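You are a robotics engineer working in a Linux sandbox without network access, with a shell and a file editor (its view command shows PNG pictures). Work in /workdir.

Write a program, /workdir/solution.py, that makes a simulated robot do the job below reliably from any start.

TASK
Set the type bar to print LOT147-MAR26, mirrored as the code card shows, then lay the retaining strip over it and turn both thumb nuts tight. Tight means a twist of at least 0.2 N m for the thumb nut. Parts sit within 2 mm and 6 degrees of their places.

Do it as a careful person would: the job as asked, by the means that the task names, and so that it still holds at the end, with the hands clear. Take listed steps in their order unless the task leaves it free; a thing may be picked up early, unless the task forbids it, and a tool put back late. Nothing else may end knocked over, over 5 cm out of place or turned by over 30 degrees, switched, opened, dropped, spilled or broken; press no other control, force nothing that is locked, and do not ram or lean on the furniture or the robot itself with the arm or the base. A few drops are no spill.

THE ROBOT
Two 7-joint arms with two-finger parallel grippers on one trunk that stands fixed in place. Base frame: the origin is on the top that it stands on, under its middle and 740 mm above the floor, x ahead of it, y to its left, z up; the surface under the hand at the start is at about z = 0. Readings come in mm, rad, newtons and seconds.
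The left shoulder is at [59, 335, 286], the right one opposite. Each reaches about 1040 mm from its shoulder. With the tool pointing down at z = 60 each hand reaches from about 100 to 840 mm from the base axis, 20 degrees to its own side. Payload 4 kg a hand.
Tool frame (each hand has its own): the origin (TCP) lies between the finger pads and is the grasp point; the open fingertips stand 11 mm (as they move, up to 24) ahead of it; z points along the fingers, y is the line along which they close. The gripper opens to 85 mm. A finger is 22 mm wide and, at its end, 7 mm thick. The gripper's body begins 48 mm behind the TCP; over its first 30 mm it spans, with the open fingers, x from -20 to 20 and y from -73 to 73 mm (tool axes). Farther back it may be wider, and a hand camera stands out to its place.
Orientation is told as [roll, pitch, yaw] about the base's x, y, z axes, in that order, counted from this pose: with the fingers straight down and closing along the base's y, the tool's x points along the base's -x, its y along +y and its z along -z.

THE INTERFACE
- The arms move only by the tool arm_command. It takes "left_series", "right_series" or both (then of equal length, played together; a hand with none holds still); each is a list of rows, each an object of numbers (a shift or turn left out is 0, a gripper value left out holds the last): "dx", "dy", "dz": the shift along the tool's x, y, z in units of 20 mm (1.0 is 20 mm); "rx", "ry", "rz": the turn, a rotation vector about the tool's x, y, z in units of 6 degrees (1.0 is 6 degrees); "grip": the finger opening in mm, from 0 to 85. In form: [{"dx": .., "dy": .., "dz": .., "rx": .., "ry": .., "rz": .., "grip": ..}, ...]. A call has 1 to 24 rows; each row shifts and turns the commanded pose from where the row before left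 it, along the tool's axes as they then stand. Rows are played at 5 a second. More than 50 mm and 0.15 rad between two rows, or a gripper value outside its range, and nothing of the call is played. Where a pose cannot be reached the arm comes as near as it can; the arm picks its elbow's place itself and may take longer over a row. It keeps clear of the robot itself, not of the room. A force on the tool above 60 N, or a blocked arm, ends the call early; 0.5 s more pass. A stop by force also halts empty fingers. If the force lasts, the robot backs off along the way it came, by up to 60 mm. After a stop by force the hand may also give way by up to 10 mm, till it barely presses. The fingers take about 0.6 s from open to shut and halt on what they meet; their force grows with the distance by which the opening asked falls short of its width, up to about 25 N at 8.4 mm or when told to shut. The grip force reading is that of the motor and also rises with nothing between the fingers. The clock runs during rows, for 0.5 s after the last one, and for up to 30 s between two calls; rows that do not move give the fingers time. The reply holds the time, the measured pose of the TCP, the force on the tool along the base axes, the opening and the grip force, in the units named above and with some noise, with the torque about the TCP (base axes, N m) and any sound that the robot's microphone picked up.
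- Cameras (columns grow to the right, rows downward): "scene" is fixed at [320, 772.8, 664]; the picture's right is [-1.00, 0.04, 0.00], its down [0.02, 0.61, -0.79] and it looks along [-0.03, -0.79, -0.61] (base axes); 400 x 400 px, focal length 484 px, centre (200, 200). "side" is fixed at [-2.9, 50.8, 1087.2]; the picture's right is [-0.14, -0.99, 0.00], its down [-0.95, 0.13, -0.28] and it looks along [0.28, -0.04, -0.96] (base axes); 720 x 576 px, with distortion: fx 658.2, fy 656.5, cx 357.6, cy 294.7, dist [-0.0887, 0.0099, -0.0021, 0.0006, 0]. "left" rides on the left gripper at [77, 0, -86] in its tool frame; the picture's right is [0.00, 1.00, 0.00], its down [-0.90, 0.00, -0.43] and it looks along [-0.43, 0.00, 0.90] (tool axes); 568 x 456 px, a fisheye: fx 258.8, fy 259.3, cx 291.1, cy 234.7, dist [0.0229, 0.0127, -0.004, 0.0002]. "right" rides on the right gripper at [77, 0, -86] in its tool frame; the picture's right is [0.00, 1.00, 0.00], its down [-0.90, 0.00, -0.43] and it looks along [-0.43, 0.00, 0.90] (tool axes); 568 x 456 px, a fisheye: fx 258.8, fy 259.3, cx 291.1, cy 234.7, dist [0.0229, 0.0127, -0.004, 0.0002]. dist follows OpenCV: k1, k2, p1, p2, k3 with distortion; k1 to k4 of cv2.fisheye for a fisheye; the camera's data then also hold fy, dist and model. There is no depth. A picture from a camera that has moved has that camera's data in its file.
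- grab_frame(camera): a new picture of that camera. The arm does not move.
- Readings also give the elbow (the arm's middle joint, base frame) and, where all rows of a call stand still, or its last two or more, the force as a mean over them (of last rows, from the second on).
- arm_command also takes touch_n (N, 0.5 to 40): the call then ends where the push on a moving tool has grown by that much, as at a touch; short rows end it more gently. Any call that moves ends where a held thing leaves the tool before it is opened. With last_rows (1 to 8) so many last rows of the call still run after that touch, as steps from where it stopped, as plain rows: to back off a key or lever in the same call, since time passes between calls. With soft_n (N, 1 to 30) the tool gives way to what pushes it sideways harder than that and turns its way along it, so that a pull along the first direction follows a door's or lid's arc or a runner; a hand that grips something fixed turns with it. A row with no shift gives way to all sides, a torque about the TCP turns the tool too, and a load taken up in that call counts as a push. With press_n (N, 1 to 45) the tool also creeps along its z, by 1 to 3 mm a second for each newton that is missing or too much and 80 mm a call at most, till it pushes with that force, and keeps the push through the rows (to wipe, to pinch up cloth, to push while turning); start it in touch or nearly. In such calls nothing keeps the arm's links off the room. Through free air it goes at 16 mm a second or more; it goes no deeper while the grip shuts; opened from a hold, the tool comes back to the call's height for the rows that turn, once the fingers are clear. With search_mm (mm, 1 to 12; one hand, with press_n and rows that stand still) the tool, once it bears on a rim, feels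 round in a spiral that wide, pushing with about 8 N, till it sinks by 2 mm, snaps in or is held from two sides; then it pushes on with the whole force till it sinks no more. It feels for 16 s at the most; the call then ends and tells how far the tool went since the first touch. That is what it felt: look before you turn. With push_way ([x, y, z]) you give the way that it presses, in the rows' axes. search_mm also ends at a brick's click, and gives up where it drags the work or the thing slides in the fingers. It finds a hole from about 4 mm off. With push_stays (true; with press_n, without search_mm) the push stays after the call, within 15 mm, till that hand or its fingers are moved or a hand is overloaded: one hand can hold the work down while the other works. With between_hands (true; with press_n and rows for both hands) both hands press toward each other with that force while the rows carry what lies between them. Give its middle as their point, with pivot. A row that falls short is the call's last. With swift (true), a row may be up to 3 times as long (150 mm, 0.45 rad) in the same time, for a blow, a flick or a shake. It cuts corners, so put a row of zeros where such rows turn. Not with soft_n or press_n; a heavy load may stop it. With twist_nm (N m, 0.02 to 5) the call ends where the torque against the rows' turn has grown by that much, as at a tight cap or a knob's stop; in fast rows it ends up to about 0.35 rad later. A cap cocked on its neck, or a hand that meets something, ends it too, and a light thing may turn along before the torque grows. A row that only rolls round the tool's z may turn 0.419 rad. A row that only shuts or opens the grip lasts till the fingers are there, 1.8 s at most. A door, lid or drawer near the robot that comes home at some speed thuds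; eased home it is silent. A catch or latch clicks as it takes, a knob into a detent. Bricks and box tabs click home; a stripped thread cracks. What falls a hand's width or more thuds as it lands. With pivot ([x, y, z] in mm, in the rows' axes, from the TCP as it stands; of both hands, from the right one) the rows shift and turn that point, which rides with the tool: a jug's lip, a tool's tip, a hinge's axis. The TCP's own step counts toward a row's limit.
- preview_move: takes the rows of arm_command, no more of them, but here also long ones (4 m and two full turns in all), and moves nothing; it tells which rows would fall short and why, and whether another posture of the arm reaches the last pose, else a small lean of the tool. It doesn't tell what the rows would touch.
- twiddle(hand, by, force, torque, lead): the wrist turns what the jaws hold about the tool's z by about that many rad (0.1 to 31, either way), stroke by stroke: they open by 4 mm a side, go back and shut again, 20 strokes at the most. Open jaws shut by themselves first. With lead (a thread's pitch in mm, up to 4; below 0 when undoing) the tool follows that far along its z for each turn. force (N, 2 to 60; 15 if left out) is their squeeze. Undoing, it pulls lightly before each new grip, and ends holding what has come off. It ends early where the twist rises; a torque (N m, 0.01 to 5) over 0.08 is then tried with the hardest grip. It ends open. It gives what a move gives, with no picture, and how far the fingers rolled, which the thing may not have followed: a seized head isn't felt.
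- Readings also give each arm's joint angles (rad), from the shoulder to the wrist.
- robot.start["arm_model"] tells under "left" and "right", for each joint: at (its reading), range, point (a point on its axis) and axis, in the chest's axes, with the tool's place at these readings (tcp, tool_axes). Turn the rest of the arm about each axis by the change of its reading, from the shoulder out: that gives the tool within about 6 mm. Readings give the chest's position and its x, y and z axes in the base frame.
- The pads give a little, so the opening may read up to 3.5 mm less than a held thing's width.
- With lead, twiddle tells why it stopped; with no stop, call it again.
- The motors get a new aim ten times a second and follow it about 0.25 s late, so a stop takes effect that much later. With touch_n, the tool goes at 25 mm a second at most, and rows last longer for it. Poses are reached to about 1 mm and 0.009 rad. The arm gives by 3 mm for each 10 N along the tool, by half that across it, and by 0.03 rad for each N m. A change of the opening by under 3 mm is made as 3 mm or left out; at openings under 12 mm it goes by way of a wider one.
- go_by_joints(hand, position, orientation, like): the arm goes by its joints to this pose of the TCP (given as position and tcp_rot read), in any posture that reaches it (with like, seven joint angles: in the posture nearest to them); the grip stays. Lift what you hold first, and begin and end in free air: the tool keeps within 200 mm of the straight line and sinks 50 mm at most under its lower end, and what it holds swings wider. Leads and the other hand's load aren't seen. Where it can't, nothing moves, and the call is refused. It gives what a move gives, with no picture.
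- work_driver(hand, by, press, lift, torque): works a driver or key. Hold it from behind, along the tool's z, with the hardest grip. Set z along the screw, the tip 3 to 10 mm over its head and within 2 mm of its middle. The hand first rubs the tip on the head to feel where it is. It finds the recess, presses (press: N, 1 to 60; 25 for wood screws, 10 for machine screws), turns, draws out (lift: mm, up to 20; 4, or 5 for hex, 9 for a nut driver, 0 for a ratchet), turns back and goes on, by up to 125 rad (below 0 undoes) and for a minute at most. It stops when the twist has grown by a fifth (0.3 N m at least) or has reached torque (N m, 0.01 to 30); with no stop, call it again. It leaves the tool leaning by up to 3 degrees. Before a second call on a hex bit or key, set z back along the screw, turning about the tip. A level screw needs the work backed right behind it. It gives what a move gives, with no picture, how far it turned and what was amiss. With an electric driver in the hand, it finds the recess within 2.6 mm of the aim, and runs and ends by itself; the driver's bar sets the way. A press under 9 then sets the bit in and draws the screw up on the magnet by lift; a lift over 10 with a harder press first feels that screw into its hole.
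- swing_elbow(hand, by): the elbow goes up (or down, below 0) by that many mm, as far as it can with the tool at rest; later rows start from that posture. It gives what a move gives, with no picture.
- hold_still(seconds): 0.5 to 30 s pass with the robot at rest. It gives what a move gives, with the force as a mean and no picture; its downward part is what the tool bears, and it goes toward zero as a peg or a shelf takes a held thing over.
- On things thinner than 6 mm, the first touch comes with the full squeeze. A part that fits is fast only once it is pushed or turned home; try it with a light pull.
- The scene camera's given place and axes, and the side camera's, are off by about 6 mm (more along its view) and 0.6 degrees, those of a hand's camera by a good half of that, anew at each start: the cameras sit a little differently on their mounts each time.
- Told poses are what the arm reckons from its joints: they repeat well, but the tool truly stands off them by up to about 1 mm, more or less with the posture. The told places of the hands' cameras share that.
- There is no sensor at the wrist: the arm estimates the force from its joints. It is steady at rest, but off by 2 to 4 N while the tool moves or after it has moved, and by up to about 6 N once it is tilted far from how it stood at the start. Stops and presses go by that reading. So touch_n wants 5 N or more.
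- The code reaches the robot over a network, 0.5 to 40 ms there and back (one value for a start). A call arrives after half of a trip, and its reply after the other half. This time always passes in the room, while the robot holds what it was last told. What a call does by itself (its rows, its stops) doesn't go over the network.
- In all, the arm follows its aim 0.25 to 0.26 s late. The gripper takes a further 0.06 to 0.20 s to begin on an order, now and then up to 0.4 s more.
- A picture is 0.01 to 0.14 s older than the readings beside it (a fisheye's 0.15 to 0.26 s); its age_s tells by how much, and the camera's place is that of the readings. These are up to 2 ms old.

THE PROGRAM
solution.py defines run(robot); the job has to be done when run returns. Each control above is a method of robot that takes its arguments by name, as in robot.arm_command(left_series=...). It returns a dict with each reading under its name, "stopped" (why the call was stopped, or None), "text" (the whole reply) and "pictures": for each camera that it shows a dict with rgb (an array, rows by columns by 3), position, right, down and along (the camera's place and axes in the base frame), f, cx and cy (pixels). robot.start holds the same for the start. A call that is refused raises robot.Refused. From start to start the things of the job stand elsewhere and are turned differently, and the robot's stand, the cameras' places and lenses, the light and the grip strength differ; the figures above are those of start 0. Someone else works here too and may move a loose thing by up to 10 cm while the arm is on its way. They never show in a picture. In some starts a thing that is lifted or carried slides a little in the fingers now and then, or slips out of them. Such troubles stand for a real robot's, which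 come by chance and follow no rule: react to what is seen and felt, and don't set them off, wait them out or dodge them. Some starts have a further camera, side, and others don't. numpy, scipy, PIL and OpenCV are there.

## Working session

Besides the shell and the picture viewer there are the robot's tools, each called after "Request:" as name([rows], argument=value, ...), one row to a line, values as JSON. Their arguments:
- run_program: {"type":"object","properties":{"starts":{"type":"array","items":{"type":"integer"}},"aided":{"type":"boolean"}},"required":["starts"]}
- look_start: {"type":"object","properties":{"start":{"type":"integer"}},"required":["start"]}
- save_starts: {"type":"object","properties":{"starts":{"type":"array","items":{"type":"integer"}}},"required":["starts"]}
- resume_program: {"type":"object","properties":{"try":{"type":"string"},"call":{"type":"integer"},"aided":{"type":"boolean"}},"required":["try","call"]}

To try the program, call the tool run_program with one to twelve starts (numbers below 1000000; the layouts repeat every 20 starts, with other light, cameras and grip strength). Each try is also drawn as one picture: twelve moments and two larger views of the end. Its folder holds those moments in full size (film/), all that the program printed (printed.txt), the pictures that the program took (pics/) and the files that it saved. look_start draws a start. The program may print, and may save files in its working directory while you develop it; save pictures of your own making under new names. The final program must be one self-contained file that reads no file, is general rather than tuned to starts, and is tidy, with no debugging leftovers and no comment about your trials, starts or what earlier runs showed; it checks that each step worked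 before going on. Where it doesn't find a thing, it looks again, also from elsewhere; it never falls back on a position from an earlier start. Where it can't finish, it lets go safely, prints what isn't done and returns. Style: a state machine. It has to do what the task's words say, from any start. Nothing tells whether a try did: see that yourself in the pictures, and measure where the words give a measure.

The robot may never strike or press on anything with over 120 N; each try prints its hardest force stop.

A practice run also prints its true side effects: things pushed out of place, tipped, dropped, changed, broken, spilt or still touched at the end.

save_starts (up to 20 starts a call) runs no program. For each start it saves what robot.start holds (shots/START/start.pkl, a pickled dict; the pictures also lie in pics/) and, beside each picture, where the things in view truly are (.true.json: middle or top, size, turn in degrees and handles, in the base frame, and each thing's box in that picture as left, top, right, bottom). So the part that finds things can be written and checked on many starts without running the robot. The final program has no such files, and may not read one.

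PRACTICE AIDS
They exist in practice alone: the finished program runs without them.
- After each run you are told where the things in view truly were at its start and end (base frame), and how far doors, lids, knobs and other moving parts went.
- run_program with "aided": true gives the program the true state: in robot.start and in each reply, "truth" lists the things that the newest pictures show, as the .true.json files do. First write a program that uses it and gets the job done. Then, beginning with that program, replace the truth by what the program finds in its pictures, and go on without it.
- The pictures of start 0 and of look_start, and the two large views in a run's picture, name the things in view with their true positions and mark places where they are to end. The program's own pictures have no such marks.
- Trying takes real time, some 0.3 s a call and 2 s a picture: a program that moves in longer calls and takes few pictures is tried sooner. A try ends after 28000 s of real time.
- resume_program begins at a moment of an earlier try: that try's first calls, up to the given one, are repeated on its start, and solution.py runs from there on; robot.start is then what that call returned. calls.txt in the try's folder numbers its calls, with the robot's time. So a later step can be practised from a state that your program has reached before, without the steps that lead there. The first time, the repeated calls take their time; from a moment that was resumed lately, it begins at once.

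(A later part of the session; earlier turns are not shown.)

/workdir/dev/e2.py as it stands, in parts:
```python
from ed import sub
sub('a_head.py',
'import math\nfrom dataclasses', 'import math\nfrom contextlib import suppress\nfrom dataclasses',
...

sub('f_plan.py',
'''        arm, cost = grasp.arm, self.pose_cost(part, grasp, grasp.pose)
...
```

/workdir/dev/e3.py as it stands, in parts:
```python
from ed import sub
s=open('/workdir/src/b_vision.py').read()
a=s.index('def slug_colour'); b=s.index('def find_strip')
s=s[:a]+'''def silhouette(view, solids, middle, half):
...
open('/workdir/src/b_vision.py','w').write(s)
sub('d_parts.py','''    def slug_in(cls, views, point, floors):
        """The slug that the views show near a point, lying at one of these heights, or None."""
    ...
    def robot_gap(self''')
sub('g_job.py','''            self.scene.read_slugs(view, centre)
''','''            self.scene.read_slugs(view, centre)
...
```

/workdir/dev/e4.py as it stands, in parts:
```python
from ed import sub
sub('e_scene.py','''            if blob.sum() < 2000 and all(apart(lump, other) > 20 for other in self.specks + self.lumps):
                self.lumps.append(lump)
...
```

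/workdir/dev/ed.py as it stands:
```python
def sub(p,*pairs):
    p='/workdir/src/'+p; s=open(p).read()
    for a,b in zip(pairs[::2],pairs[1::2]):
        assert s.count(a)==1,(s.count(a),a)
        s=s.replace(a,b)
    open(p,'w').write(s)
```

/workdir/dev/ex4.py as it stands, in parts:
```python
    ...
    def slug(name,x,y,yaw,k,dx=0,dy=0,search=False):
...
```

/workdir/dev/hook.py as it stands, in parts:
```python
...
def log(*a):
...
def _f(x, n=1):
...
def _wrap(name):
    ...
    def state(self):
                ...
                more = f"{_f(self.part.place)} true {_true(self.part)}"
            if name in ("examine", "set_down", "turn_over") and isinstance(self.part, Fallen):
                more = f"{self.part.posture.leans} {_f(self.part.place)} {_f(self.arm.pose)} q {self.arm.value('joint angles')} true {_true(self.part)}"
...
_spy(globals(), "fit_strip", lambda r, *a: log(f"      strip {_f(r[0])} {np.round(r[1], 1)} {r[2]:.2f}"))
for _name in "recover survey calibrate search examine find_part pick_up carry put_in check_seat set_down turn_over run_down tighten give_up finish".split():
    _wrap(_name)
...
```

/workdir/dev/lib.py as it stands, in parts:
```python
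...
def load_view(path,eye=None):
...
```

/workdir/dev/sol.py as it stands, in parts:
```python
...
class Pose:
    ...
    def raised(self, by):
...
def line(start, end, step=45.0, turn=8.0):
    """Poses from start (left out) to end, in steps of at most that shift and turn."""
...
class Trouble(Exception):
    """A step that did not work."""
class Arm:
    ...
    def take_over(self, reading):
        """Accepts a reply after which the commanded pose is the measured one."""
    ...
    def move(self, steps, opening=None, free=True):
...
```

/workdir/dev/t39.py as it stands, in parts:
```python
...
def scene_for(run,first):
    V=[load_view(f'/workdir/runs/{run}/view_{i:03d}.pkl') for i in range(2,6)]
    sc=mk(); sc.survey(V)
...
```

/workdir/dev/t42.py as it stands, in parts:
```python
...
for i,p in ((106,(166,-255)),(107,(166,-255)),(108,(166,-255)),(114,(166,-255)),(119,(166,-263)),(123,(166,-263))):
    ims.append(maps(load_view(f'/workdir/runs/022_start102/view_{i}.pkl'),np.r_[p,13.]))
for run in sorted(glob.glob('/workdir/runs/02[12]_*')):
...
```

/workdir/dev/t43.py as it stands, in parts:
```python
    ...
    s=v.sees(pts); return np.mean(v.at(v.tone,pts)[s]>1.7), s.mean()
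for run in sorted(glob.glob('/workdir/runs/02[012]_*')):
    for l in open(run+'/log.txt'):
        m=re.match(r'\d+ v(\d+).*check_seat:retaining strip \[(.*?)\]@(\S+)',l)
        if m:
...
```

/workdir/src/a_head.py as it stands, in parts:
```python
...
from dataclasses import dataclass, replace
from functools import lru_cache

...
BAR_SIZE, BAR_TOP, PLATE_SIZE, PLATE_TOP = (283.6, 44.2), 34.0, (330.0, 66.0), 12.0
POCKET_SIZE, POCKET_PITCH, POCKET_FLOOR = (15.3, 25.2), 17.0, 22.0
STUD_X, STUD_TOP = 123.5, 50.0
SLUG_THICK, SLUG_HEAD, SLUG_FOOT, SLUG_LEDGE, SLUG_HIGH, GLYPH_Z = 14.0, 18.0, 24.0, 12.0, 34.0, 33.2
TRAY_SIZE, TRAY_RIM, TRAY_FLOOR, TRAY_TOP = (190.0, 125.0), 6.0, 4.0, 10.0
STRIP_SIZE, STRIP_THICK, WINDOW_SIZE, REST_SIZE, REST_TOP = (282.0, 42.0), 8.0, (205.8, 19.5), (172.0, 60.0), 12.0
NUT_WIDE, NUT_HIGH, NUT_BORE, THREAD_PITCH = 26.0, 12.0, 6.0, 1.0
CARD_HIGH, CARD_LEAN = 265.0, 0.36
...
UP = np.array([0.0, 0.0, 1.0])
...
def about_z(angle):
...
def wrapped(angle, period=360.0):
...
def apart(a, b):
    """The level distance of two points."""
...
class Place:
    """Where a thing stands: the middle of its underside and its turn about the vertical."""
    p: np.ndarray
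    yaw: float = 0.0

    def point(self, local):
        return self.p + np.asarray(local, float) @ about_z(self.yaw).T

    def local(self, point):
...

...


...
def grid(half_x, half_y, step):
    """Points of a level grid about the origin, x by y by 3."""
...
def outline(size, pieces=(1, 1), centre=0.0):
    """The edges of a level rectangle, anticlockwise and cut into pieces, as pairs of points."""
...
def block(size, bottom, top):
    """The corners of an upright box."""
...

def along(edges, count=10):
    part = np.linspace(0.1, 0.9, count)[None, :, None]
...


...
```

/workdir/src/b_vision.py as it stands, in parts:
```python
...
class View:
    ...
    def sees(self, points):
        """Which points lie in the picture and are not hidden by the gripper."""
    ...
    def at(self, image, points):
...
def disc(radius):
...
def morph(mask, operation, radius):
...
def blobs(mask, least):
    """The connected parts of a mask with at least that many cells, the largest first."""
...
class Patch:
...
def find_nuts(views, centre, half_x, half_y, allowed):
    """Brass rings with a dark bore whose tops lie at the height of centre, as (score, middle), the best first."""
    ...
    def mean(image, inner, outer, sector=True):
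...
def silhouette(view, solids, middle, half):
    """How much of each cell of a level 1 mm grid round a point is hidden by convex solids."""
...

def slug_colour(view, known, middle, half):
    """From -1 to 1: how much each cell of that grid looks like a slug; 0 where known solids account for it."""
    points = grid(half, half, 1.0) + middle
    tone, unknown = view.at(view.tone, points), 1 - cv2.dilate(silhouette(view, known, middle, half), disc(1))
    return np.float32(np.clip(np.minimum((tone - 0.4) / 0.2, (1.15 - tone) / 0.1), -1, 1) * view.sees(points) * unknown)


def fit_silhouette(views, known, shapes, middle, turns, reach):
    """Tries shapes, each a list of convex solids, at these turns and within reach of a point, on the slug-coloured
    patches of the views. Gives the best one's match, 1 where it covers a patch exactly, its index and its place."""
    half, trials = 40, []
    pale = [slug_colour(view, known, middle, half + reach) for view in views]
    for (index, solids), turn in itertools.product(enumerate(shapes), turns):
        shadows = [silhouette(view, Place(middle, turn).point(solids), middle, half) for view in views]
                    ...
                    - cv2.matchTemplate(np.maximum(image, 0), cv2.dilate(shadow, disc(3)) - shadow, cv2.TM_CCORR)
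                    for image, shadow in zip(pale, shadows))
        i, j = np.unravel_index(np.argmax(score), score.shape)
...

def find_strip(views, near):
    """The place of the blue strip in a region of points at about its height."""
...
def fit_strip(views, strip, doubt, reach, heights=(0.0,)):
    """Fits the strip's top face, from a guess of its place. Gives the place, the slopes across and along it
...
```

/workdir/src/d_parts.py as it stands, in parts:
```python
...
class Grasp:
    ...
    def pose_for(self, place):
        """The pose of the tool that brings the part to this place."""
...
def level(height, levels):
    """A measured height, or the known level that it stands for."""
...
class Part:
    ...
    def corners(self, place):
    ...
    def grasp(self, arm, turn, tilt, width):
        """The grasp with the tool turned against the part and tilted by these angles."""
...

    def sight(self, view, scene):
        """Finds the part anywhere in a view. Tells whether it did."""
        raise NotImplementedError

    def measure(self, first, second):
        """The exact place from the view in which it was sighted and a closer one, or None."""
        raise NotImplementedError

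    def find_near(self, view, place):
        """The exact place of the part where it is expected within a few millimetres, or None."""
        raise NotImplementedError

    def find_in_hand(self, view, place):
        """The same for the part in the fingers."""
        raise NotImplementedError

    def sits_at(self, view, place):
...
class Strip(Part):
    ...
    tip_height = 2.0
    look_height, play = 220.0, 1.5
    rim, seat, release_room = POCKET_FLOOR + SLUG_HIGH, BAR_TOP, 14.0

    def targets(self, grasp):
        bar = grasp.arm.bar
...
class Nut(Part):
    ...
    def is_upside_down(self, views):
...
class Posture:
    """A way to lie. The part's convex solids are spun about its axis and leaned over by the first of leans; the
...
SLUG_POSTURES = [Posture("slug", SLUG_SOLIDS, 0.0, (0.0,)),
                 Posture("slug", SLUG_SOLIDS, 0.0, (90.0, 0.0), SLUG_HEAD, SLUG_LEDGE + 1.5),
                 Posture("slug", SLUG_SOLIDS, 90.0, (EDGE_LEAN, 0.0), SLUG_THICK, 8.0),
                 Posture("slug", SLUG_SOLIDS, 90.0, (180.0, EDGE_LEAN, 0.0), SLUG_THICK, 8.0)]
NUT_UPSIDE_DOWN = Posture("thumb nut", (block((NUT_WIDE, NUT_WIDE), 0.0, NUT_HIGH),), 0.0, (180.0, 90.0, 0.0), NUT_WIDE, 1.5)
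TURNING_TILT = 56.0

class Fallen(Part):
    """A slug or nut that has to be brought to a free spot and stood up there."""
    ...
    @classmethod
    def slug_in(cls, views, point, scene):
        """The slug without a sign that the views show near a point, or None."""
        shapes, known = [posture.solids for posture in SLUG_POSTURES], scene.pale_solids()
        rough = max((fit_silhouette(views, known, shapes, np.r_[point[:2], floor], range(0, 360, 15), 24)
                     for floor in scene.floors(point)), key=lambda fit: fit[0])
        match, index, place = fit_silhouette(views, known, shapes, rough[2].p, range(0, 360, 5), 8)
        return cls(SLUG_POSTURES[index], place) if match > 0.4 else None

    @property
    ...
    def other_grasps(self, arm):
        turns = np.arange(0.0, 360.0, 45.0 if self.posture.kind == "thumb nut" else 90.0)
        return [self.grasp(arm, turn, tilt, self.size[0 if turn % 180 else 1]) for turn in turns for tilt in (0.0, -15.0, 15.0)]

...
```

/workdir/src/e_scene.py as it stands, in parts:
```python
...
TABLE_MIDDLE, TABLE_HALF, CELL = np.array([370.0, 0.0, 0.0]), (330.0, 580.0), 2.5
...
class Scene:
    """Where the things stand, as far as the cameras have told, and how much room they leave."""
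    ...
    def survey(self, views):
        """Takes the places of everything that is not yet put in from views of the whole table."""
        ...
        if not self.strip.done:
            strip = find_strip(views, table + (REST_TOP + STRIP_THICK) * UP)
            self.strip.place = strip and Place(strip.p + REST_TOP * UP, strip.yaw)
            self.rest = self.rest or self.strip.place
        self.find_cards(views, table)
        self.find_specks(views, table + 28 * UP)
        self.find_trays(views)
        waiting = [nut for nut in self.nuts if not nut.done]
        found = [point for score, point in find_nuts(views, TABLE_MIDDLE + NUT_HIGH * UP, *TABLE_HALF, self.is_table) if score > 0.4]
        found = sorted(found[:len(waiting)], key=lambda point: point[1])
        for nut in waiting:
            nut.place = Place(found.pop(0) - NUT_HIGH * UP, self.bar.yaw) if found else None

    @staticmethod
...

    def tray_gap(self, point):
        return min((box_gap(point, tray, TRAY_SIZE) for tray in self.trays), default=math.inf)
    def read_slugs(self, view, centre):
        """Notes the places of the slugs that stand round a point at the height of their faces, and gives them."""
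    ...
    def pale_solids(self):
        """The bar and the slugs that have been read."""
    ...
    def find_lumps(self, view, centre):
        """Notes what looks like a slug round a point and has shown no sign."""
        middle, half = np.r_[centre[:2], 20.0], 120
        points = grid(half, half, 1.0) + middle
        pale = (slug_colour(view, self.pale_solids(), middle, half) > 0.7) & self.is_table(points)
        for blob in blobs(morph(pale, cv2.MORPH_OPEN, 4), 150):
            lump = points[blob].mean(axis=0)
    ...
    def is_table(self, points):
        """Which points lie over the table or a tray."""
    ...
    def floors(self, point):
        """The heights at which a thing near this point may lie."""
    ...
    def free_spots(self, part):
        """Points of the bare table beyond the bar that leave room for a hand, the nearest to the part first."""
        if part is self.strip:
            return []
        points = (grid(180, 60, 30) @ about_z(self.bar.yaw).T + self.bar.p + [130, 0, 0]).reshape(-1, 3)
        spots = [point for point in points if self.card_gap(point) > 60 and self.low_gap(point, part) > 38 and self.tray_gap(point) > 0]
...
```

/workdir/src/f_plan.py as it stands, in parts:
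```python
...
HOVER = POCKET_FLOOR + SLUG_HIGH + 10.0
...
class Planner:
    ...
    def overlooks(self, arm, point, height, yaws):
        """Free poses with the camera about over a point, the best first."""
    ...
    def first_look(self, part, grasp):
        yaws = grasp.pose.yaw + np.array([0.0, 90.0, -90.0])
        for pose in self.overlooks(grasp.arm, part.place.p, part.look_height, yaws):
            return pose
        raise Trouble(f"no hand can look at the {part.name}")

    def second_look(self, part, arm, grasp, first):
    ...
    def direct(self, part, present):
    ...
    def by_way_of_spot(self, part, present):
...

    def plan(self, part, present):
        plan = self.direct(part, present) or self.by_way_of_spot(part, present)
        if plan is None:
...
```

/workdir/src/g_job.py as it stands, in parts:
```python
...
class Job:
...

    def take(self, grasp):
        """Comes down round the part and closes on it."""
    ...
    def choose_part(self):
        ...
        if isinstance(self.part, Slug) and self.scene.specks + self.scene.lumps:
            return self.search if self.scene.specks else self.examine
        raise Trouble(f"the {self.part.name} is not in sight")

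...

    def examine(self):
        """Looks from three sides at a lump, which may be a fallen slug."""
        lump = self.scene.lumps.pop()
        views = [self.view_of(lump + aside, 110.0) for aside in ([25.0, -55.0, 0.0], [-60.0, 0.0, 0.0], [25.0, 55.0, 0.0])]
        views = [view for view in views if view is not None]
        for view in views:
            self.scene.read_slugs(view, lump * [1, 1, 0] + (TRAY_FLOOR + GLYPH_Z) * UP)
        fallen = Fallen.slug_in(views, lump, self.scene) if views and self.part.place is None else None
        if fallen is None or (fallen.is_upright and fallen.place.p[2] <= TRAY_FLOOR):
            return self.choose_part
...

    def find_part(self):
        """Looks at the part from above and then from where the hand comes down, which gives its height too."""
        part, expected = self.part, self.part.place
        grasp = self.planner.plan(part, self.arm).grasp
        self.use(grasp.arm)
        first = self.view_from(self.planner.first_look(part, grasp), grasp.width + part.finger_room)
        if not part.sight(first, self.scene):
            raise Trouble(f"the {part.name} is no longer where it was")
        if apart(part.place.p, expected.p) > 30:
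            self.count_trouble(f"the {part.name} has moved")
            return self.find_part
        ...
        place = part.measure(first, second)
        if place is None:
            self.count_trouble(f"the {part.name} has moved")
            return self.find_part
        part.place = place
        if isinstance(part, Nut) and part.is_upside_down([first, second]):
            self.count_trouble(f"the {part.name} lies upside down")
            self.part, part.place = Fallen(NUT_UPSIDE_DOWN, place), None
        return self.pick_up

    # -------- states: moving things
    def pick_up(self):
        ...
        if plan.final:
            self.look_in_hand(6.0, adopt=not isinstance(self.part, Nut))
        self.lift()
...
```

```bash
cd /workdir/dev; cp -r ../src ../src_bak2; cat > e1.py <<'E'
from ed import sub
sub('a_head.py',
'''    p: np.ndarray
    yaw: float = 0.0

    def point''','''    p: np.ndarray
    yaw: float = 0.0
    is_flat: bool = True

    def point''',
'NUT_WIDE, NUT_HIGH, NUT_BORE, THREAD_PITCH = 26.0, 12.0, 6.0, 1.0',
'NUT_WIDE, NUT_HIGH, NUT_BORE, NUT_COLLAR, THREAD_PITCH = 26.0, 12.0, 6.0, (13.0, 3.0), 1.0',
'''def along(edges''','''def drum(wide, bottom, top):
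    """Points round the two ends of an upright cylinder."""
    return np.array([about_z(turn) @ [wide / 2, 0.0, height] for turn in range(0, 360, 18) for height in (bottom, top)])


def along(edges''')
sub('b_vision.py',
'''def fit_silhouette(views, known, shapes, middle, turns, reach):
    """Tries shapes, each a list of convex solids, at these turns and within reach of a point, on the slug-coloured
    patches of the views. Gives the best one's match, 1 where it covers a patch exactly, its index and its place."""
    half, trials = 40, []
    pale = [slug_colour(view, known, middle, half + reach) for view in views]
''','''def brass_colour(view, points):
    """From -1 to 1: how much each point of a level grid looks like brass, which is yellower than the wood round it."""
    def over_ground(values):
        return values - (cv2.medianBlur(np.clip(150 * values + 100, 0, 255).astype(np.uint8), 61) - 100.0) / 150

    red, green, blue = np.moveaxis(view.at(view.colour, points), -1, 0)
    yellow = over_ground(green - blue)
    brass = np.minimum(yellow, yellow - 1.5 * over_ground(red - green)) * (view.at(view.light, points) > 25)
    return np.float32(np.clip(cv2.morphologyEx(brass, cv2.MORPH_CLOSE, disc(1)) / 0.1 - 1, -1, 1) * view.sees(points))


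def fit_silhouette(views, colour, shapes, middle, turns, reach):
    """Tries shapes, each a list of convex solids, at these turns and within reach of a point, on the patches that
    colour(view, grid) marks. Gives the best one's match, 1 where it covers a patch exactly, its index and its place."""
    half, trials = 40, []
    patches = [colour(view, grid(half + reach, half + reach, 1.0) + middle) for view in views]
''',
'for image, shadow in zip(pale, shadows))','for image, shadow in zip(patches, shadows))',
'''def slug_colour(view, known, middle, half):
    """From -1 to 1: how much each cell of that grid looks like a slug; 0 where known solids account for it."""
    points = grid(half, half, 1.0) + middle
    tone, unknown = view.at(view.tone, points), 1 - cv2.dilate(silhouette(view, known, middle, half), disc(1))
''','''def slug_colour(known, view, points):
    """From -1 to 1: how much each cell of such a grid looks like a slug; 0 where known solids account for it."""
    half = len(points) // 2
    tone, unknown = view.at(view.tone, points), 1 - cv2.dilate(silhouette(view, known, points[half, half], half), disc(1))
''')
sub('a_head.py','from functools import lru_cache','from functools import lru_cache, partial')
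sub('d_parts.py',
'''    look_height, play = 220.0, 1.5
    rim, seat, release_room = POCKET_FLOOR + SLUG_HIGH, BAR_TOP, 14.0

''','''    look_height, play = 220.0, 5.0
    rim, seat, release_room = POCKET_FLOOR + SLUG_HIGH, BAR_TOP, 14.0
    rail_y, rail_width = (STRIP_SIZE[1] + WINDOW_SIZE[1]) / 4, 12.0

    def grasps(self, arm):
        return super().grasps(arm) if self.place.is_flat else []

    def other_grasps(self, arm):
        """Across the whole strip, or across one of its rails with a finger in the window."""
        whole = super().grasps(arm)
        shifts = [self.place.point([0.0, side * self.rail_y, 0.0]) - self.place.p for side in (-1, 1)]
        rails = itertools.product((self.grasp(arm, turn, 0.0, self.rail_width) for turn in (0.0, 180.0)), shifts)
        return whole + [replace(grasp, pose=replace(grasp.pose, p=grasp.pose.p + shift)) for grasp, shift in rails]

''',
'''    def sight(self, view, scene):
        rough = find_strip([view], grid(240, 300, 2.5) + self.place.p + STRIP_THICK * UP)
        if rough is None:
            return False
        self.place, _, share = fit_strip([view], rough, (6, 6, 8, 2, 3, 3), 20, np.arange(0.0, 61.0, 6.0))
        return share > 0.5

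    def measure(self, first, second):
        found, _, share = fit_strip([first, second], self.place, (3, 3, 4, 2, 3, 3), 4)
        height = level(found.p[2], (0.0, REST_TOP, BAR_TOP))
        return Place(np.r_[found.p[:2], height], found.yaw) if share > 0.5 else None

    def find_near(self, view, place):
        found, _, share = fit_strip([view], place, (3, 3, 0.1, 2, 0.1, 0.1), 8)
        return found if share > 0.4 else None
''','''    def find(self, views, region):
        """Looks for the strip, at any height, in a region of points. Tells whether it is there."""
        rough = find_strip(views, region)
        if rough is None:
            return False
        nearest = min(views, key=lambda view: apart(view.place, rough.p))
        found, _, _ = fit_strip([nearest], rough, (6, 6, 8, 2, 8, 3), 20, np.arange(0.0, 61.0, 6.0))
        self.place = found
        return True

    def sight(self, view, scene):
        return self.find([view], grid(240, 300, 2.5) + self.place.p + STRIP_THICK * UP)

    def measure(self, first, second):
        """A strip that leans is given the height of its lower edge."""
        found, (roll, pitch), share = fit_strip([first, second], self.place, (3, 3, 4, 2, 8, 3), 4)
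        is_flat = abs(roll) < 8 and abs(pitch) < 2
        height = level(found.p[2] - (not is_flat) * STRIP_SIZE[1] / 2 * abs(math.sin(math.radians(roll))), (0.0, REST_TOP, BAR_TOP))
        return Place(np.r_[found.p[:2], height], found.yaw, is_flat) if share > 0.5 else None

    def find_near(self, view, place):
        frame = place.point(along(outline((2 * STUD_X - 20, 2 * self.rail_y), (8, 1))) + STRIP_THICK * UP)
        found, _, share = fit_strip([view], place, (3, 3, 0.1, 2, 0.1, 0.1), 8)
        return found if share > 0.4 and np.sum(view.sees(frame) & (view.at(view.tone, frame) < 1.6)) < 0.1 * view.sees(frame).sum() else None

    def sits_at(self, view, place):
        seen = self.find_near(view, place)
        return seen is not None and np.all(np.abs(place.local(seen.p)[:2]) < (3.0, 1.8)) and abs(wrapped(seen.yaw - place.yaw)) < 2
''',
'''NUT_UPSIDE_DOWN = Posture("thumb nut", (block((NUT_WIDE, NUT_WIDE), 0.0, NUT_HIGH),), 0.0, (180.0, 90.0, 0.0), NUT_WIDE, 1.5)
''','''NUT_SOLIDS = (drum(NUT_COLLAR[0], 0.0, NUT_COLLAR[1]), drum(NUT_WIDE, NUT_COLLAR[1], NUT_HIGH))
NUT_POSTURES = NUT_UPSIDE_DOWN, NUT_ON_EDGE = [Posture("thumb nut", NUT_SOLIDS, 0.0, leans, NUT_WIDE, 1.5)
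                                               for leans in ((180.0, 90.0, 0.0), (90.0, 0.0))]
''',
'''    def slug_in(cls, views, point, scene):
        """The slug without a sign that the views show near a point, or None."""
        shapes, known = [posture.solids for posture in SLUG_POSTURES], scene.pale_solids()
        rough = max((fit_silhouette(views, known, shapes, np.r_[point[:2], floor], range(0, 360, 15), 24)
                     for floor in scene.floors(point)), key=lambda fit: fit[0])
        match, index, place = fit_silhouette(views, known, shapes, rough[2].p, range(0, 360, 5), 8)
        return cls(SLUG_POSTURES[index], place) if match > 0.4 else None
''','''    def find(cls, views, colour, postures, point, floors):
        """The part of that colour which the views show near a point, in one of the postures, or None."""
        shapes = [posture.solids for posture in postures]
        rough = max((fit_silhouette(views, colour, shapes, np.r_[point[:2], floor], range(0, 360, 15), 24)
                     for floor in floors), key=lambda fit: fit[0])
        match, index, place = fit_silhouette(views, colour, shapes, rough[2].p, range(0, 360, 5), 8)
        return cls(postures[index], place) if match > 0.4 else None
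''',
'''        turns = np.arange(0.0, 360.0, 45.0 if self.posture.kind == "thumb nut" else 90.0)
''','''        turns = np.arange(0.0, 360.0, 45.0 if self.posture is NUT_UPSIDE_DOWN else 90.0)
''')
sub('e_scene.py',
'''            strip = find_strip(views, table + (REST_TOP + STRIP_THICK) * UP)
            self.strip.place = strip and Place(strip.p + REST_TOP * UP, strip.yaw)
            self.rest = self.rest or self.strip.place
''','''            self.strip.place = None
            if self.strip.find(views, table + (REST_TOP + STRIP_THICK) * UP) and self.rest is None:
                self.rest = Place(np.r_[self.strip.place.p[:2], REST_TOP], self.strip.place.yaw)
''',
'''        waiting = [nut for nut in self.nuts if not nut.done]
        found = [point for score, point in find_nuts(views, TABLE_MIDDLE + NUT_HIGH * UP, *TABLE_HALF, self.is_table) if score > 0.4]
        found = sorted(found[:len(waiting)], key=lambda point: point[1])
        for nut in waiting:
            nut.place = Place(found.pop(0) - NUT_HIGH * UP, self.bar.yaw) if found else None
''','''        self.find_waiting_nuts(views)
''',
'''    def tray_gap(self''','''    def find_waiting_nuts(self, views):
        """Takes the clear rings for nuts, and where those are too few, other patches of brass."""
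        waiting, middle = [nut for nut in self.nuts if not nut.done], TABLE_MIDDLE + NUT_HIGH * UP
        found = [point for score, point in find_nuts(views, middle, *TABLE_HALF, self.is_table) if score > 0.4]
        if len(found) < len(waiting):
            points = grid(*TABLE_HALF, 1.5) + middle
            brass = np.sum([brass_colour(view, points) > 0.5 for view in views], axis=0) > 0
            patches = [points[blob].mean(axis=0) for blob in blobs(morph(brass & self.is_table(points), cv2.MORPH_OPEN, 2), 40)]
            found += [patch for patch in patches if all(apart(patch, other) > 20 for other in found)]
        found = sorted(found[:len(waiting)], key=lambda point: point[1])
        for nut in waiting:
            nut.place = Place(found.pop(0) - NUT_HIGH * UP, self.bar.yaw) if found else None

    def tray_gap(self''',
'''        middle, half = np.r_[centre[:2], 20.0], 120
        points = grid(half, half, 1.0) + middle
        pale = (slug_colour(view, self.pale_solids(), middle, half) > 0.7) & self.is_table(points)
''','''        points = grid(120, 120, 1.0) + np.r_[centre[:2], 20.0]
        pale = (slug_colour(self.pale_solids(), view, points) > 0.7) & self.is_table(points)
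''',
'''        if part is self.strip:
            return []
''','''        if part is self.strip:
            return [self.rest.p]
''')
sub('f_plan.py',
'''        yaws = grasp.pose.yaw + np.array([0.0, 90.0, -90.0])
        for pose in self.overlooks(grasp.arm, part.place.p, part.look_height, yaws):
            return pose
        raise Trouble(f"no hand can look at the {part.name}")
''','''        """A pose from which the camera looks down on the part; another one after each trouble with it."""
        yaws = grasp.pose.yaw + np.array([0.0, 90.0, -90.0])
        poses = list(itertools.islice(self.overlooks(grasp.arm, part.place.p, part.look_height, yaws), 1 + part.troubles % 5))
        if not poses:
            raise Trouble(f"no hand can look at the {part.name}")
        return poses[-1]
''')
sub('g_job.py',
'''    def take(self, grasp):''','''    def views_round(self, point):
        views = [self.view_of(point + aside, 110.0) for aside in ([25.0, -55.0, 0.0], [-60.0, 0.0, 0.0], [25.0, 55.0, 0.0])]
        if not any(views):
            raise Trouble("no hand can look there")
        return [view for view in views if view is not None]

    def take(self, grasp):''',
'''            return self.search if self.scene.specks else self.examine
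''','''            return self.search if self.scene.specks else self.examine_lump
''',
'''    def examine(self):
        """Looks from three sides at a lump, which may be a fallen slug."""
        lump = self.scene.lumps.pop()
        views = [self.view_of(lump + aside, 110.0) for aside in ([25.0, -55.0, 0.0], [-60.0, 0.0, 0.0], [25.0, 55.0, 0.0])]
        views = [view for view in views if view is not None]
        for view in views:
            self.scene.read_slugs(view, lump * [1, 1, 0] + (TRAY_FLOOR + GLYPH_Z) * UP)
        fallen = Fallen.slug_in(views, lump, self.scene) if views and self.part.place is None else None
''','''    def examine_lump(self):
        """Looks from three sides at a lump, which may be a fallen slug."""
        lump = self.scene.lumps.pop()
        views = self.views_round(lump)
        for view in views:
            self.scene.read_slugs(view, lump * [1, 1, 0] + (TRAY_FLOOR + GLYPH_Z) * UP)
        colour = partial(slug_colour, self.scene.pale_solids())
        fallen = Fallen.find(views, colour, SLUG_POSTURES, lump, self.scene.floors(lump)) if self.part.place is None else None
''',
'''    def find_part(self):''','''    def examine_nut(self):
        """Looks from three sides at a nut that has not shown its flat top, and so tells how it lies."""
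        nut, point = self.part, self.part.place.p
        views = self.views_round(point)
        fallen = Fallen.find(views, brass_colour, NUT_POSTURES, point, self.scene.floors(point))
        if fallen is None:
            raise Trouble(f"the {nut.name} is no longer where it was")
        if fallen.posture is NUT_UPSIDE_DOWN:
            nut.place = fallen.place = nut.find_near(views[0], fallen.place) or fallen.place
            if not nut.is_upside_down(views):
                return self.pick_up
        self.count_trouble(f"the {nut.name} has fallen over")
        self.part, nut.place = fallen, None
        return self.pick_up

    def find_part(self):''',
'''        if not part.sight(first, self.scene):
            raise''','''        if not part.sight(first, self.scene):
            if isinstance(part, Nut):
                return self.examine_nut
            raise''',
'''        if place is None:
            self.count_trouble(f"the {part.name} has moved")
            return self.find_part
        part.place = place
        if isinstance(part, Nut) and part.is_upside_down([first, second]):
            self.count_trouble(f"the {part.name} lies upside down")
            self.part, part.place = Fallen(NUT_UPSIDE_DOWN, place), None
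        return self.pick_up
''','''        if place is None:
            self.count_trouble(f"the {part.name} has moved")
            return self.examine_nut if isinstance(part, Nut) and part.troubles % 2 == 0 else self.find_part
        part.place = place
        return self.examine_nut if isinstance(part, Nut) and part.is_upside_down([first, second]) else self.pick_up
''',
'self.look_in_hand(6.0, adopt=not isinstance(self.part, Nut))','self.look_in_hand(6.0, adopt=isinstance(self.part, Slug))')
E
python e1.py && sed -i 's/search examine find_part/search examine_lump examine_nut find_part/; s/if name in ("examine", "set_down"/if name in ("examine_lump", "examine_nut", "set_down"/' hook.py
cat > t44.py <<'E'
from lib import *
import glob,re,time
mk=lambda:Scene([types.SimpleNamespace(shoulder=np.array([59,s*335,286.])) for s in (1,-1)])
L=lambda run,i:load_view(f'/workdir/runs/{run}/view_{i:03d}.pkl')
for ids in ((108,113,114),(114,),(119,),(119,124)):
    V=[L('022_start102',i) for i in ids]
    f=Fallen.find(V,brass_colour,NUT_POSTURES,np.array([170,-255,0.]),[0.0])
    print(ids,f and (f.posture.leans,f.place.p,f.place.yaw,[round(float(fit_silhouette(V,brass_colour,[p.solids],f.place.p,range(0,360,5),6)[0]),2) for p in NUT_POSTURES]))
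for run in sorted(glob.glob('/workdir/runs/02[012]_*')):
    run=run.split('/')[-1]; log=open(f'/workdir/runs/{run}/log.txt').read()
    m=re.search(r'v(\d+).*find_part:retaining strip \[(.*?)\]@(\S+)',log)
    if m:
        i=int(m[1]); s=Strip(); s.place=Place(np.array(eval(m[2]))+[5,5,0],-90); s.sight(L(run,i),None); r=s.place
        f,sl,sh=fit_strip([L(run,i),L(run,i+1)],r,(3,3,4,2,8,3),4); p=s.measure(L(run,i),L(run,i+1))
        print(run,np.round(r.p,1),np.round(f.p,1),np.round(sl,1),round(sh,2),p.is_flat,p.p[2],end=' ')
    m=re.search(r'v(\d+).*check_seat:retaining strip \[(.*?)\]@(\S+)',log)
    if m: print(Strip().sits_at(L(run,int(m[1])),Place(np.array(eval(m[2])),float(m[3]))),end=' ')
    m=re.search(r'v(\d+).*find_part:right thumb nut \[(.*?)\]@(\S+)',log)
    if m:
        V=[L(run,int(m[1])+k) for k in (0,1)]; p=np.array(eval(m[2])); f=Fallen.find(V,brass_colour,NUT_POSTURES,p+[5,-4,0],[0.0])
        print(f and (f.posture.leans[0],np.round(f.place.p-p)),[round(float(fit_silhouette(V,brass_colour,[q.solids],p,range(0,360,15),6)[0]),2) for q in NUT_POSTURES],end='')
    print()
E
python t44.py
```

```text
(108, 113, 114) ((90.0, 0.0), array([ 166., -255.,    0.]), 225, [0.37, 0.67])
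(114,) ((90.0, 0.0), array([ 167., -255.,    0.]), 225, [0.39, 0.65])
(119,) ((90.0, 0.0), array([ 160., -258.,    0.]), 270, [0.07, 0.59])
(119, 124) ((90.0, 0.0), array([ 161., -258.,    0.]), 270, [0.07, 0.6])
020_start60 [ 3.939e+02 -3.000e-01  1.180e+01] [394.2  -0.   11.7] [ 1.2 -0.3] 0.94 True 12.0 True (180.0, array([ 1., -1.,  0.])) [0.82, 0.57]
020_start61 [446.  -98.6  12.2] [445.8 -98.9  12.6] [ 0.2 -0. ] 0.96 True 12.0 True (180.0, array([ 2., -1.,  0.])) [0.75, 0.57]


021_start60 [393.7  -0.6  11.4] [ 3.941e+02 -3.000e-01  1.230e+01] [ 1.3 -0.2] 0.89 True 12.0 True (180.0, array([3., 0., 0.])) [0.76, 0.59]


021_start66 [ 4.442e+02 -2.000e-01  1.190e+01] [444.7  -0.   11.8] [ 1.4 -0.2] 0.84 True 12.0 True None [0.08, -0.13]
022_start100 [394.7  -0.4  11.3] [ 3.95e+02 -3.00e-01  1.20e+01] [ 1.4 -0. ] 1.0 True 12.0 True (180.0, array([2., 0., 0.])) [0.78, 0.58]
022_start101 [ 444.8 -100.9    9.1] [ 444.7 -100.3   12.1] [ 0.7 -0.4] 0.83 True 12.0 True (180.0, array([1., 0., 0.])) [0.79, 0.58]
022_start102 [444.7 -50.1  12.6] [444.8 -50.4  12.4] [ 0.8 -0.2] 0.94 True 12.0 True (180.0, array([0., 2., 0.])) [0.66, 0.56]
022_start103 [394.7 -50.9  12. ] [394.9 -50.4  12.4] [ 1.7 -0.1] 1.0 True 12.0 True None [0.3, 0.33]
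022_start104 [444.6 -50.8  11.9] [444.8 -50.6  11.9] [ 0.3 -0.3] 0.96 True 12.0 True None [-0.18, -0.17]
022_start105 [ 394.2 -101.6   10.6] [ 394.4 -100.1   11.8] [-0.2 -0.5] 0.91 True 12.0 True (180.0, array([-1.,  2.,  0.])) [0.67, 0.58]
022_start106 [ 4.457e+02 -3.000e-01  9.200e+00] [445.3   0.5  12. ] [ 0.2 -0.2] 0.67 True 12.0 False None [0.27, 0.13]
022_start107 [395.4  50.4  12. ] [395.5  50.   12.2] [ 0.7 -0.2] 0.9 True 12.0 True None [-0.26, -0.18]
022_start108 [ 445.2 -100.    11.8] [445.2 -99.8  12. ] [ 0.2 -0.1] 0.96 True 12.0 True None [0.1, 0.04]
022_start109 [444.4 -49.6  11.5] [444.9 -49.6  11.6] [ 1.  -0.1] 0.97 True 12.0 True (180.0, array([1., 0., 0.])) [0.76, 0.57]
```

```bash
cd /workdir/dev; cat > t45.py <<'E'
from lib import *
import glob,re,time
L=lambda run,i:load_view(f'/workdir/runs/{run}/view_{i:03d}.pkl')
for run in sorted(glob.glob('/workdir/runs/02[012]_*')):
    run=run.split('/')[-1]; log=open(f'/workdir/runs/{run}/log.txt').read()
    out=[]
    for m in list(re.finditer(r'v(\d+).*find_part:\w+ thumb nut \[(.*?)\]@(\S+)',log))[:2]:
        p=np.array(eval(m[2]))+12*UP
        for k in (0,1):
            v=L(run,int(m[1])+k); g=grid(30,30,1.0); r=np.linalg.norm(g,axis=-1); top=(r>5)&(r<11)
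            ll=v.at(v.log_light,g+p); t=v.at(v.tone,g+p); b=brass_colour(v,grid(48,48,1.0)+p)[18:-18,18:-18]
            out.append('%5.2f %5.2f %5.2f|'%(np.median(b[top]),np.median(ll[top])-np.median(ll),np.median(t[top])))
    print(run,*out)
E
python t45.py
```

```text
020_start60  1.00  0.20 -2.42|  1.00 -0.01 -6.75|  1.00  0.14 -3.43| -1.00  0.54 -0.22|
020_start61  1.00  0.11 -3.48|  1.00  0.14 -3.44|  1.00  0.14 -3.85| -1.00 -0.00 -0.15|
020_start62
020_start63
021_start60  1.00  0.09 -3.42|  1.00 -0.07 -7.15|  1.00  0.19 -2.28|  1.00 -0.04 -6.99|
021_start63
021_start64
021_start66  1.00  0.26 -1.65| -1.00  0.52  0.50|  1.00  0.22 -0.45|  1.00 -0.07 -2.91|
022_start100  1.00 -0.29 -4.80|  1.00 -0.20 -4.62|  1.00  0.21 -4.59| -1.00  0.73  0.13|
022_start101  1.00  0.10 -1.76|  1.00  0.06 -2.54|  1.00  0.14 -3.09| -0.15  0.45 -0.50|
022_start102  1.00 -0.22 -5.94|  1.00  0.27 -1.62|  1.00  0.26 -3.07|  1.00  0.38 -1.54|
022_start103  1.00  0.49 -1.61| -0.25  0.64 -0.22|  1.00  0.34 -3.64|  1.00  0.27 -1.00|
022_start104  1.00  0.27 -1.48| -1.00  0.44  0.51|  0.26  0.23 -0.13|  1.00 -0.10 -2.53|
022_start105  1.00  0.41 -3.61|  1.00  0.64 -0.56|  1.00  0.08 -4.99| -0.91  0.63  0.00|
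022_start106  1.00  0.26 -2.08| -0.51  0.48 -0.45|  1.00  0.29 -0.75|  1.00  0.03 -4.50|
022_start107  0.11  0.37 -0.90| -1.00  0.59  0.09|  1.00  0.14 -1.76|  1.00 -0.04 -6.60|
022_start108  1.00  0.36 -2.12| -1.00  0.61  0.22|  1.00  0.18 -1.42| -1.00  0.43  0.44|
022_start109  1.00  0.14 -2.29|  1.00  0.31 -1.53|  1.00  0.21 -1.12| -1.00  0.02 -0.32|
```

```bash
cd /workdir/dev; cat > e2.py <<'E'
from ed import sub
sub('b_vision.py',
'''    """From -1 to 1: how much each point of a level grid looks like brass, which is yellower than the wood round it."""
    def over_ground(values):
        return values - (cv2.medianBlur(np.clip(150 * values + 100, 0, 255).astype(np.uint8), 61) - 100.0) / 150

    red, green, blue = np.moveaxis(view.at(view.colour, points), -1, 0)
    yellow = over_ground(green - blue)
    brass = np.minimum(yellow, yellow - 1.5 * over_ground(red - green)) * (view.at(view.light, points) > 25)
    return np.float32(np.clip(cv2.morphologyEx(brass, cv2.MORPH_CLOSE, disc(1)) / 0.1 - 1, -1, 1) * view.sees(points))
''','''    """From -1 to 1: how much each cell of a level grid looks like brass. That is yellower than the wood round it,
    or else glares, which counts for half."""
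    def over_ground(values):
        values = values - np.median(values)
        return values - (cv2.medianBlur(np.clip(120 * values + 128.5, 0, 255).astype(np.uint8), 61) - 128.0) / 120

    red, green, blue = np.moveaxis(view.at(view.colour, points), -1, 0)
    yellow, orange = over_ground(green - blue), over_ground(red - green)
    hue = cv2.morphologyEx(np.minimum(yellow, yellow - 1.5 * orange) * (view.at(view.light, points) > 25), cv2.MORPH_CLOSE, disc(1))
    glare = (over_ground(green) > 0.3) & (yellow + orange > -0.25)
    return np.float32(np.where(glare, np.maximum(hue / 0.1 - 1, 0.5), hue / 0.1 - 1).clip(-1, 1) * view.sees(points))
''')
sub('e_scene.py','brass = np.sum([brass_colour(view, points) > 0.5 for view in views], axis=0) > 0','brass = np.any([brass_colour(view, points) > 0.6 for view in views], axis=0)')
E
python e2.py; python t44.py | cut -c1-12,75-; cat > t46.py <<'E'
from lib import *
import glob,re,time
mk=lambda:Scene([types.SimpleNamespace(shoulder=np.array([59,s*335,286.])) for s in (1,-1)])
L=lambda run,i:load_view(f'/workdir/runs/{run}/view_{i:03d}.pkl')
ims=[]
for run in sorted(glob.glob('/workdir/runs/02[12]_*'))+['x/022_start102b']:
    run=run.split('/')[-1]; b=run[-1]=='b'; run=run.rstrip('b')
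    V=[L(run,i) for i in range(2,6)]; sc=mk(); t=time.time(); sc.survey(V)
    if b: V=[L(run,i) for i in range(120,124)]; sc.strip.done=True
    points = grid(*TABLE_HALF, 1.5) + TABLE_MIDDLE + NUT_HIGH * UP
    brass = np.any([brass_colour(view, points) > 0.6 for view in V], axis=0)
    P=[(np.round(points[blob].mean(axis=0)[:2]).astype(int).tolist(),int(blob.sum())) for blob in blobs(morph(brass & sc.is_table(points), cv2.MORPH_OPEN, 2), 40)]
    print(run,np.round(sc.strip.place.p),[np.round(n.place.p[:2]).astype(int).tolist() for n in sc.nuts],P)
E
python t46.py
```

```text
(108, 113, 175])
(114,) ((90.
(119,) ((90.
(119, 124) (
020_start60 0.3] 0.94 True 12.0 True (180.0, array([ 1., -1.,  0.])) [0.82, 0.56]
020_start61 12.0 True (180.0, array([ 2., -1.,  0.])) [0.75, 0.57]


021_start60 0.2] 0.89 True 12.0 True (180.0, array([3., 0., 0.])) [0.77, 0.6]


021_start66 0.2] 0.84 True 12.0 True None [0.16, -0.01]
022_start100 ] 1.0 True 12.0 True (180.0, array([2., 0., 0.])) [0.78, 0.58]
022_start1013 True 12.0 True (180.0, array([1., 0., 0.])) [0.79, 0.58]
022_start102 12.0 True (180.0, array([0., 2., 0.])) [0.68, 0.57]
022_start10312.0 True (180.0, array([0., 1., 0.])) [0.51, 0.4]
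022_start104 12.0 True None [0.27, 0.21]
022_start1051 True 12.0 True (180.0, array([-1.,  2.,  0.])) [0.67, 0.57]
022_start106-0.2] 0.67 True 12.0 False (180.0, array([0., 0., 0.])) [0.61, 0.41]
022_start10712.0 True None [0.23, 0.23]
022_start108rue 12.0 True None [0.36, 0.36]
022_start109 12.0 True (180.0, array([1., 0., 0.])) [0.76, 0.58]
021_start60 [396.  -3.   6.] [[472, -124], [298, 27]] [([472, -125], 273)]
021_start63 [396. -48.   9.] [[295, -74], [154, 48]] [([293, -77], 272)]
021_start64 [448. -45.  15.] [[152, -182], [217, 207]] [([155, -182], 321), ([217, 209], 41)]
021_start66 [448.   0.   6.] [[349, 94], [314, 249]] [([354, 93], 122)]
022_start100 [394.   1.  19.] [[474, -123], [304, 21]] [([473, -122], 287), ([311, 19], 116)]
022_start101 [ 442. -103.    9.] [[480, -280], [379, -86]] [([480, -279], 327), ([378, -84], 305)]
022_start102 [438. -52.   6.] [[242, -267], [181, -249]] [([180, -247], 282), ([244, -267], 282)]
022_start103 [396. -46.  14.] [[294, -72], [148, 46]] [([293, -77], 291)]
022_start104 [445. -56.  12.] [[168, -204], [220, 210]] [([155, -193], 221)]
022_start105 [ 392. -101.   15.] [[308, -180], [424, 81]] [([422, 80], 344), ([309, -179], 311), ([631, 557], 86)]
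022_start106 [444.   2.  17.] [[344, 92], [307, 246]] [([346, 92], 218)]
022_start107 [402.  52.  11.] [[294, 22], [464, 255]] [([463, 254], 317)]
022_start108 [444. -99.  19.] [[220, -338], [380, -10]] [([223, -339], 312), ([380, -11], 284)]
022_start109 [446. -55.   8.] [[517, -92], [514, 69]] [([517, -98], 488), ([514, 62], 464)]
022_start102 [438. -52.   6.] [[242, -267], [181, -249]] [([161, -258], 225)]
```

```bash
cd /workdir/dev; cat > e3.py <<'E'
from ed import sub
sub('d_parts.py',
'''    def find(self, views, region):
        """Looks for the strip, at any height, in a region of points. Tells whether it is there."""
        rough = find_strip(views, region)
        if rough is None:
            return False
        nearest = min(views, key=lambda view: apart(view.place, rough.p))
        found, _, _ = fit_strip([nearest], rough, (6, 6, 8, 2, 8, 3), 20, np.arange(0.0, 61.0, 6.0))
        self.place = found
        return True

    def sight(self, view, scene):
        return self.find([view], grid(240, 300, 2.5) + self.place.p + STRIP_THICK * UP)
''','''    def sight(self, view, scene):
        rough = find_strip([view], grid(240, 300, 2.5) + self.place.p + STRIP_THICK * UP)
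        if rough is None:
            return False
        self.place, _, share = fit_strip([view], rough, (6, 6, 8, 2, 8, 3), 20, np.arange(0.0, 61.0, 6.0))
        return share > 0.5
''')
sub('e_scene.py','''            self.strip.place = None
            if self.strip.find(views, table + (REST_TOP + STRIP_THICK) * UP) and self.rest is None:
                self.rest = Place(np.r_[self.strip.place.p[:2], REST_TOP], self.strip.place.yaw)
''','''            strip = find_strip(views, table + (REST_TOP + STRIP_THICK) * UP)
            self.strip.place = strip and Place(strip.p + REST_TOP * UP, strip.yaw)
            self.rest = self.rest or self.strip.place
''')
sub('f_plan.py','''    def plan(self, part, present):
''','''    def likely_grasp(self, part, present):
        """The grasp by which the looks at a part are chosen while its place is still rough."""
        plan = self.direct(part, present) or self.by_way_of_spot(part, present)
        nearer = max(self.scene.arms, key=lambda arm: arm.side * part.place.p[1])
        return plan.grasp if plan else part.grasp(nearer, 180.0 * (nearer.side > 0), 0.0, part.size[1])

    def plan(self, part, present):
''')
sub('g_job.py','''        grasp = self.planner.plan(part, self.arm).grasp
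        self.use''','''        grasp = self.planner.likely_grasp(part, self.arm)
        self.use''','''        grasp = self.planner.plan(part, self.arm).grasp
        second''','''        grasp = self.planner.likely_grasp(part, self.arm)
        second''',
'''        if fallen is None:
            raise Trouble(f"the {nut.name} is no longer where it was")
        if fallen.posture is NUT_UPSIDE_DOWN:
            nut.place = fallen.place = nut.find_near(views[0], fallen.place) or fallen.place
            if not nut.is_upside_down(views):
                return self.pick_up
''','''        if fallen is None or fallen.posture is not NUT_ON_EDGE:
            nut.place = nut.find_near(views[0], (fallen or nut).place)
            if nut.place is None:
                raise Trouble(f"the {nut.name} is no longer where it was")
            if not nut.is_upside_down(views):
                return self.pick_up
            fallen = Fallen(NUT_UPSIDE_DOWN, nut.place)
''')
E
python e3.py; python t44.py | head -4; python tplan.py | grep -c '!!'; python tfall.py | tail -5
cat > exe.py <<'E'


_begin, _carry, _put = Job.begin, Job.carry, Job.put_in
_rng = np.random.default_rng(int(abs(__import__("time").time() * 1000)) % 100000)
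_dropped = {}
_DROPS = {"retaining strip": 3, "right thumb nut": 3, "left thumb nut": 2}
MOST_TROUBLES = 45


def _c(self):
    part, arm = self.part, self.arm
    if _dropped.get(part.name, 0) >= _DROPS.get(part.name, 0):
        return _carry(self)
    _dropped[part.name] = _dropped.get(part.name, 0) + 1
    goal = self.held.pose_for(self.plan.target).raised(HOVER - self.plan.target.p[2])
    load = (self.part.corners(self.held.place) - self.held.pose.p) @ self.held.pose.axes
    route = self.planner.route(arm, goal, self.held.width, load)
    k = int(_rng.integers(1, max(2, len(route) - 3)))
    if _rng.random() < 0.5:
        k = max(1, len(route) - 4 - int(_rng.integers(0, 3)))
    log("   DROP at", _f(route[k]), k, len(route))
    rows = arm.rows(route[max(0, k - 20):][:24]) if k <= 20 else None
    if rows is None:
        arm.move(route[:k - 10])
        route, k = route[k - 10:], 10
        rows = arm.rows(route[:24])
    rows[max(0, k - 1)]["grip"] = arm.opening = min(85.0, self.held.width + 12)
    arm.take_over(self.robot.arm_command(**{f"{arm.name}_series": rows}))
    raise Trouble("dropped on purpose")


def _skip(self):
    nut = self.part
    self.held = None
    start = self.arm.pose
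    for _ in range(3):
        self.stroke(start, 23.5)
    self.arm.move(line(start, start.raised(35.0), 15.0))
    nut.place, nut.done = self.plan.target, True
    return self.choose_part


Job.carry, Job.run_down = _c, _skip
E
cd ..; ./mk.sh dev/exe.py
```

```text
(108, 113, 114) ((90.0, 0.0), array([ 166., -255.,    0.]), 225, [0.43, 0.75])
(114,) ((90.0, 0.0), array([ 167., -255.,    0.]), 225, [0.4, 0.67])
(119,) ((90.0, 0.0), array([ 160., -258.,    0.]), 270, [0.11, 0.66])
(119, 124) ((90.0, 0.0), array([ 161., -258.,    0.]), 270, [0.12, 0.66])
0
(97.76516601842533, 0.0) [36.5 14. ] 25.4 [18.6  0.  24.2] [-15.4   0.   33.5] -41.76516601842533
(180.0, 97.76516601842533, 0.0) [24. 14.] 34.0 [22.7  0.  24.2] [-3.9  0.  34.7] -26.234833981574667
(97.76516601842533, 0.0) [36.5 14. ] 25.4 [18.6  0.  24.2] [-15.4   0.   33.5] -41.76516601842533
(180.0, 90.0, 0.0) [26. 26.] 12.0 [14.6  0.  24.1] [-18.1   0.   27.6] -34.0
(90.0, 0.0) [12. 26.] 26.0 [21.6  0.  24.1] [-11.1   0.   27.6] -34.0
2061 /workdir/solution.py
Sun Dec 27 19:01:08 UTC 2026
```

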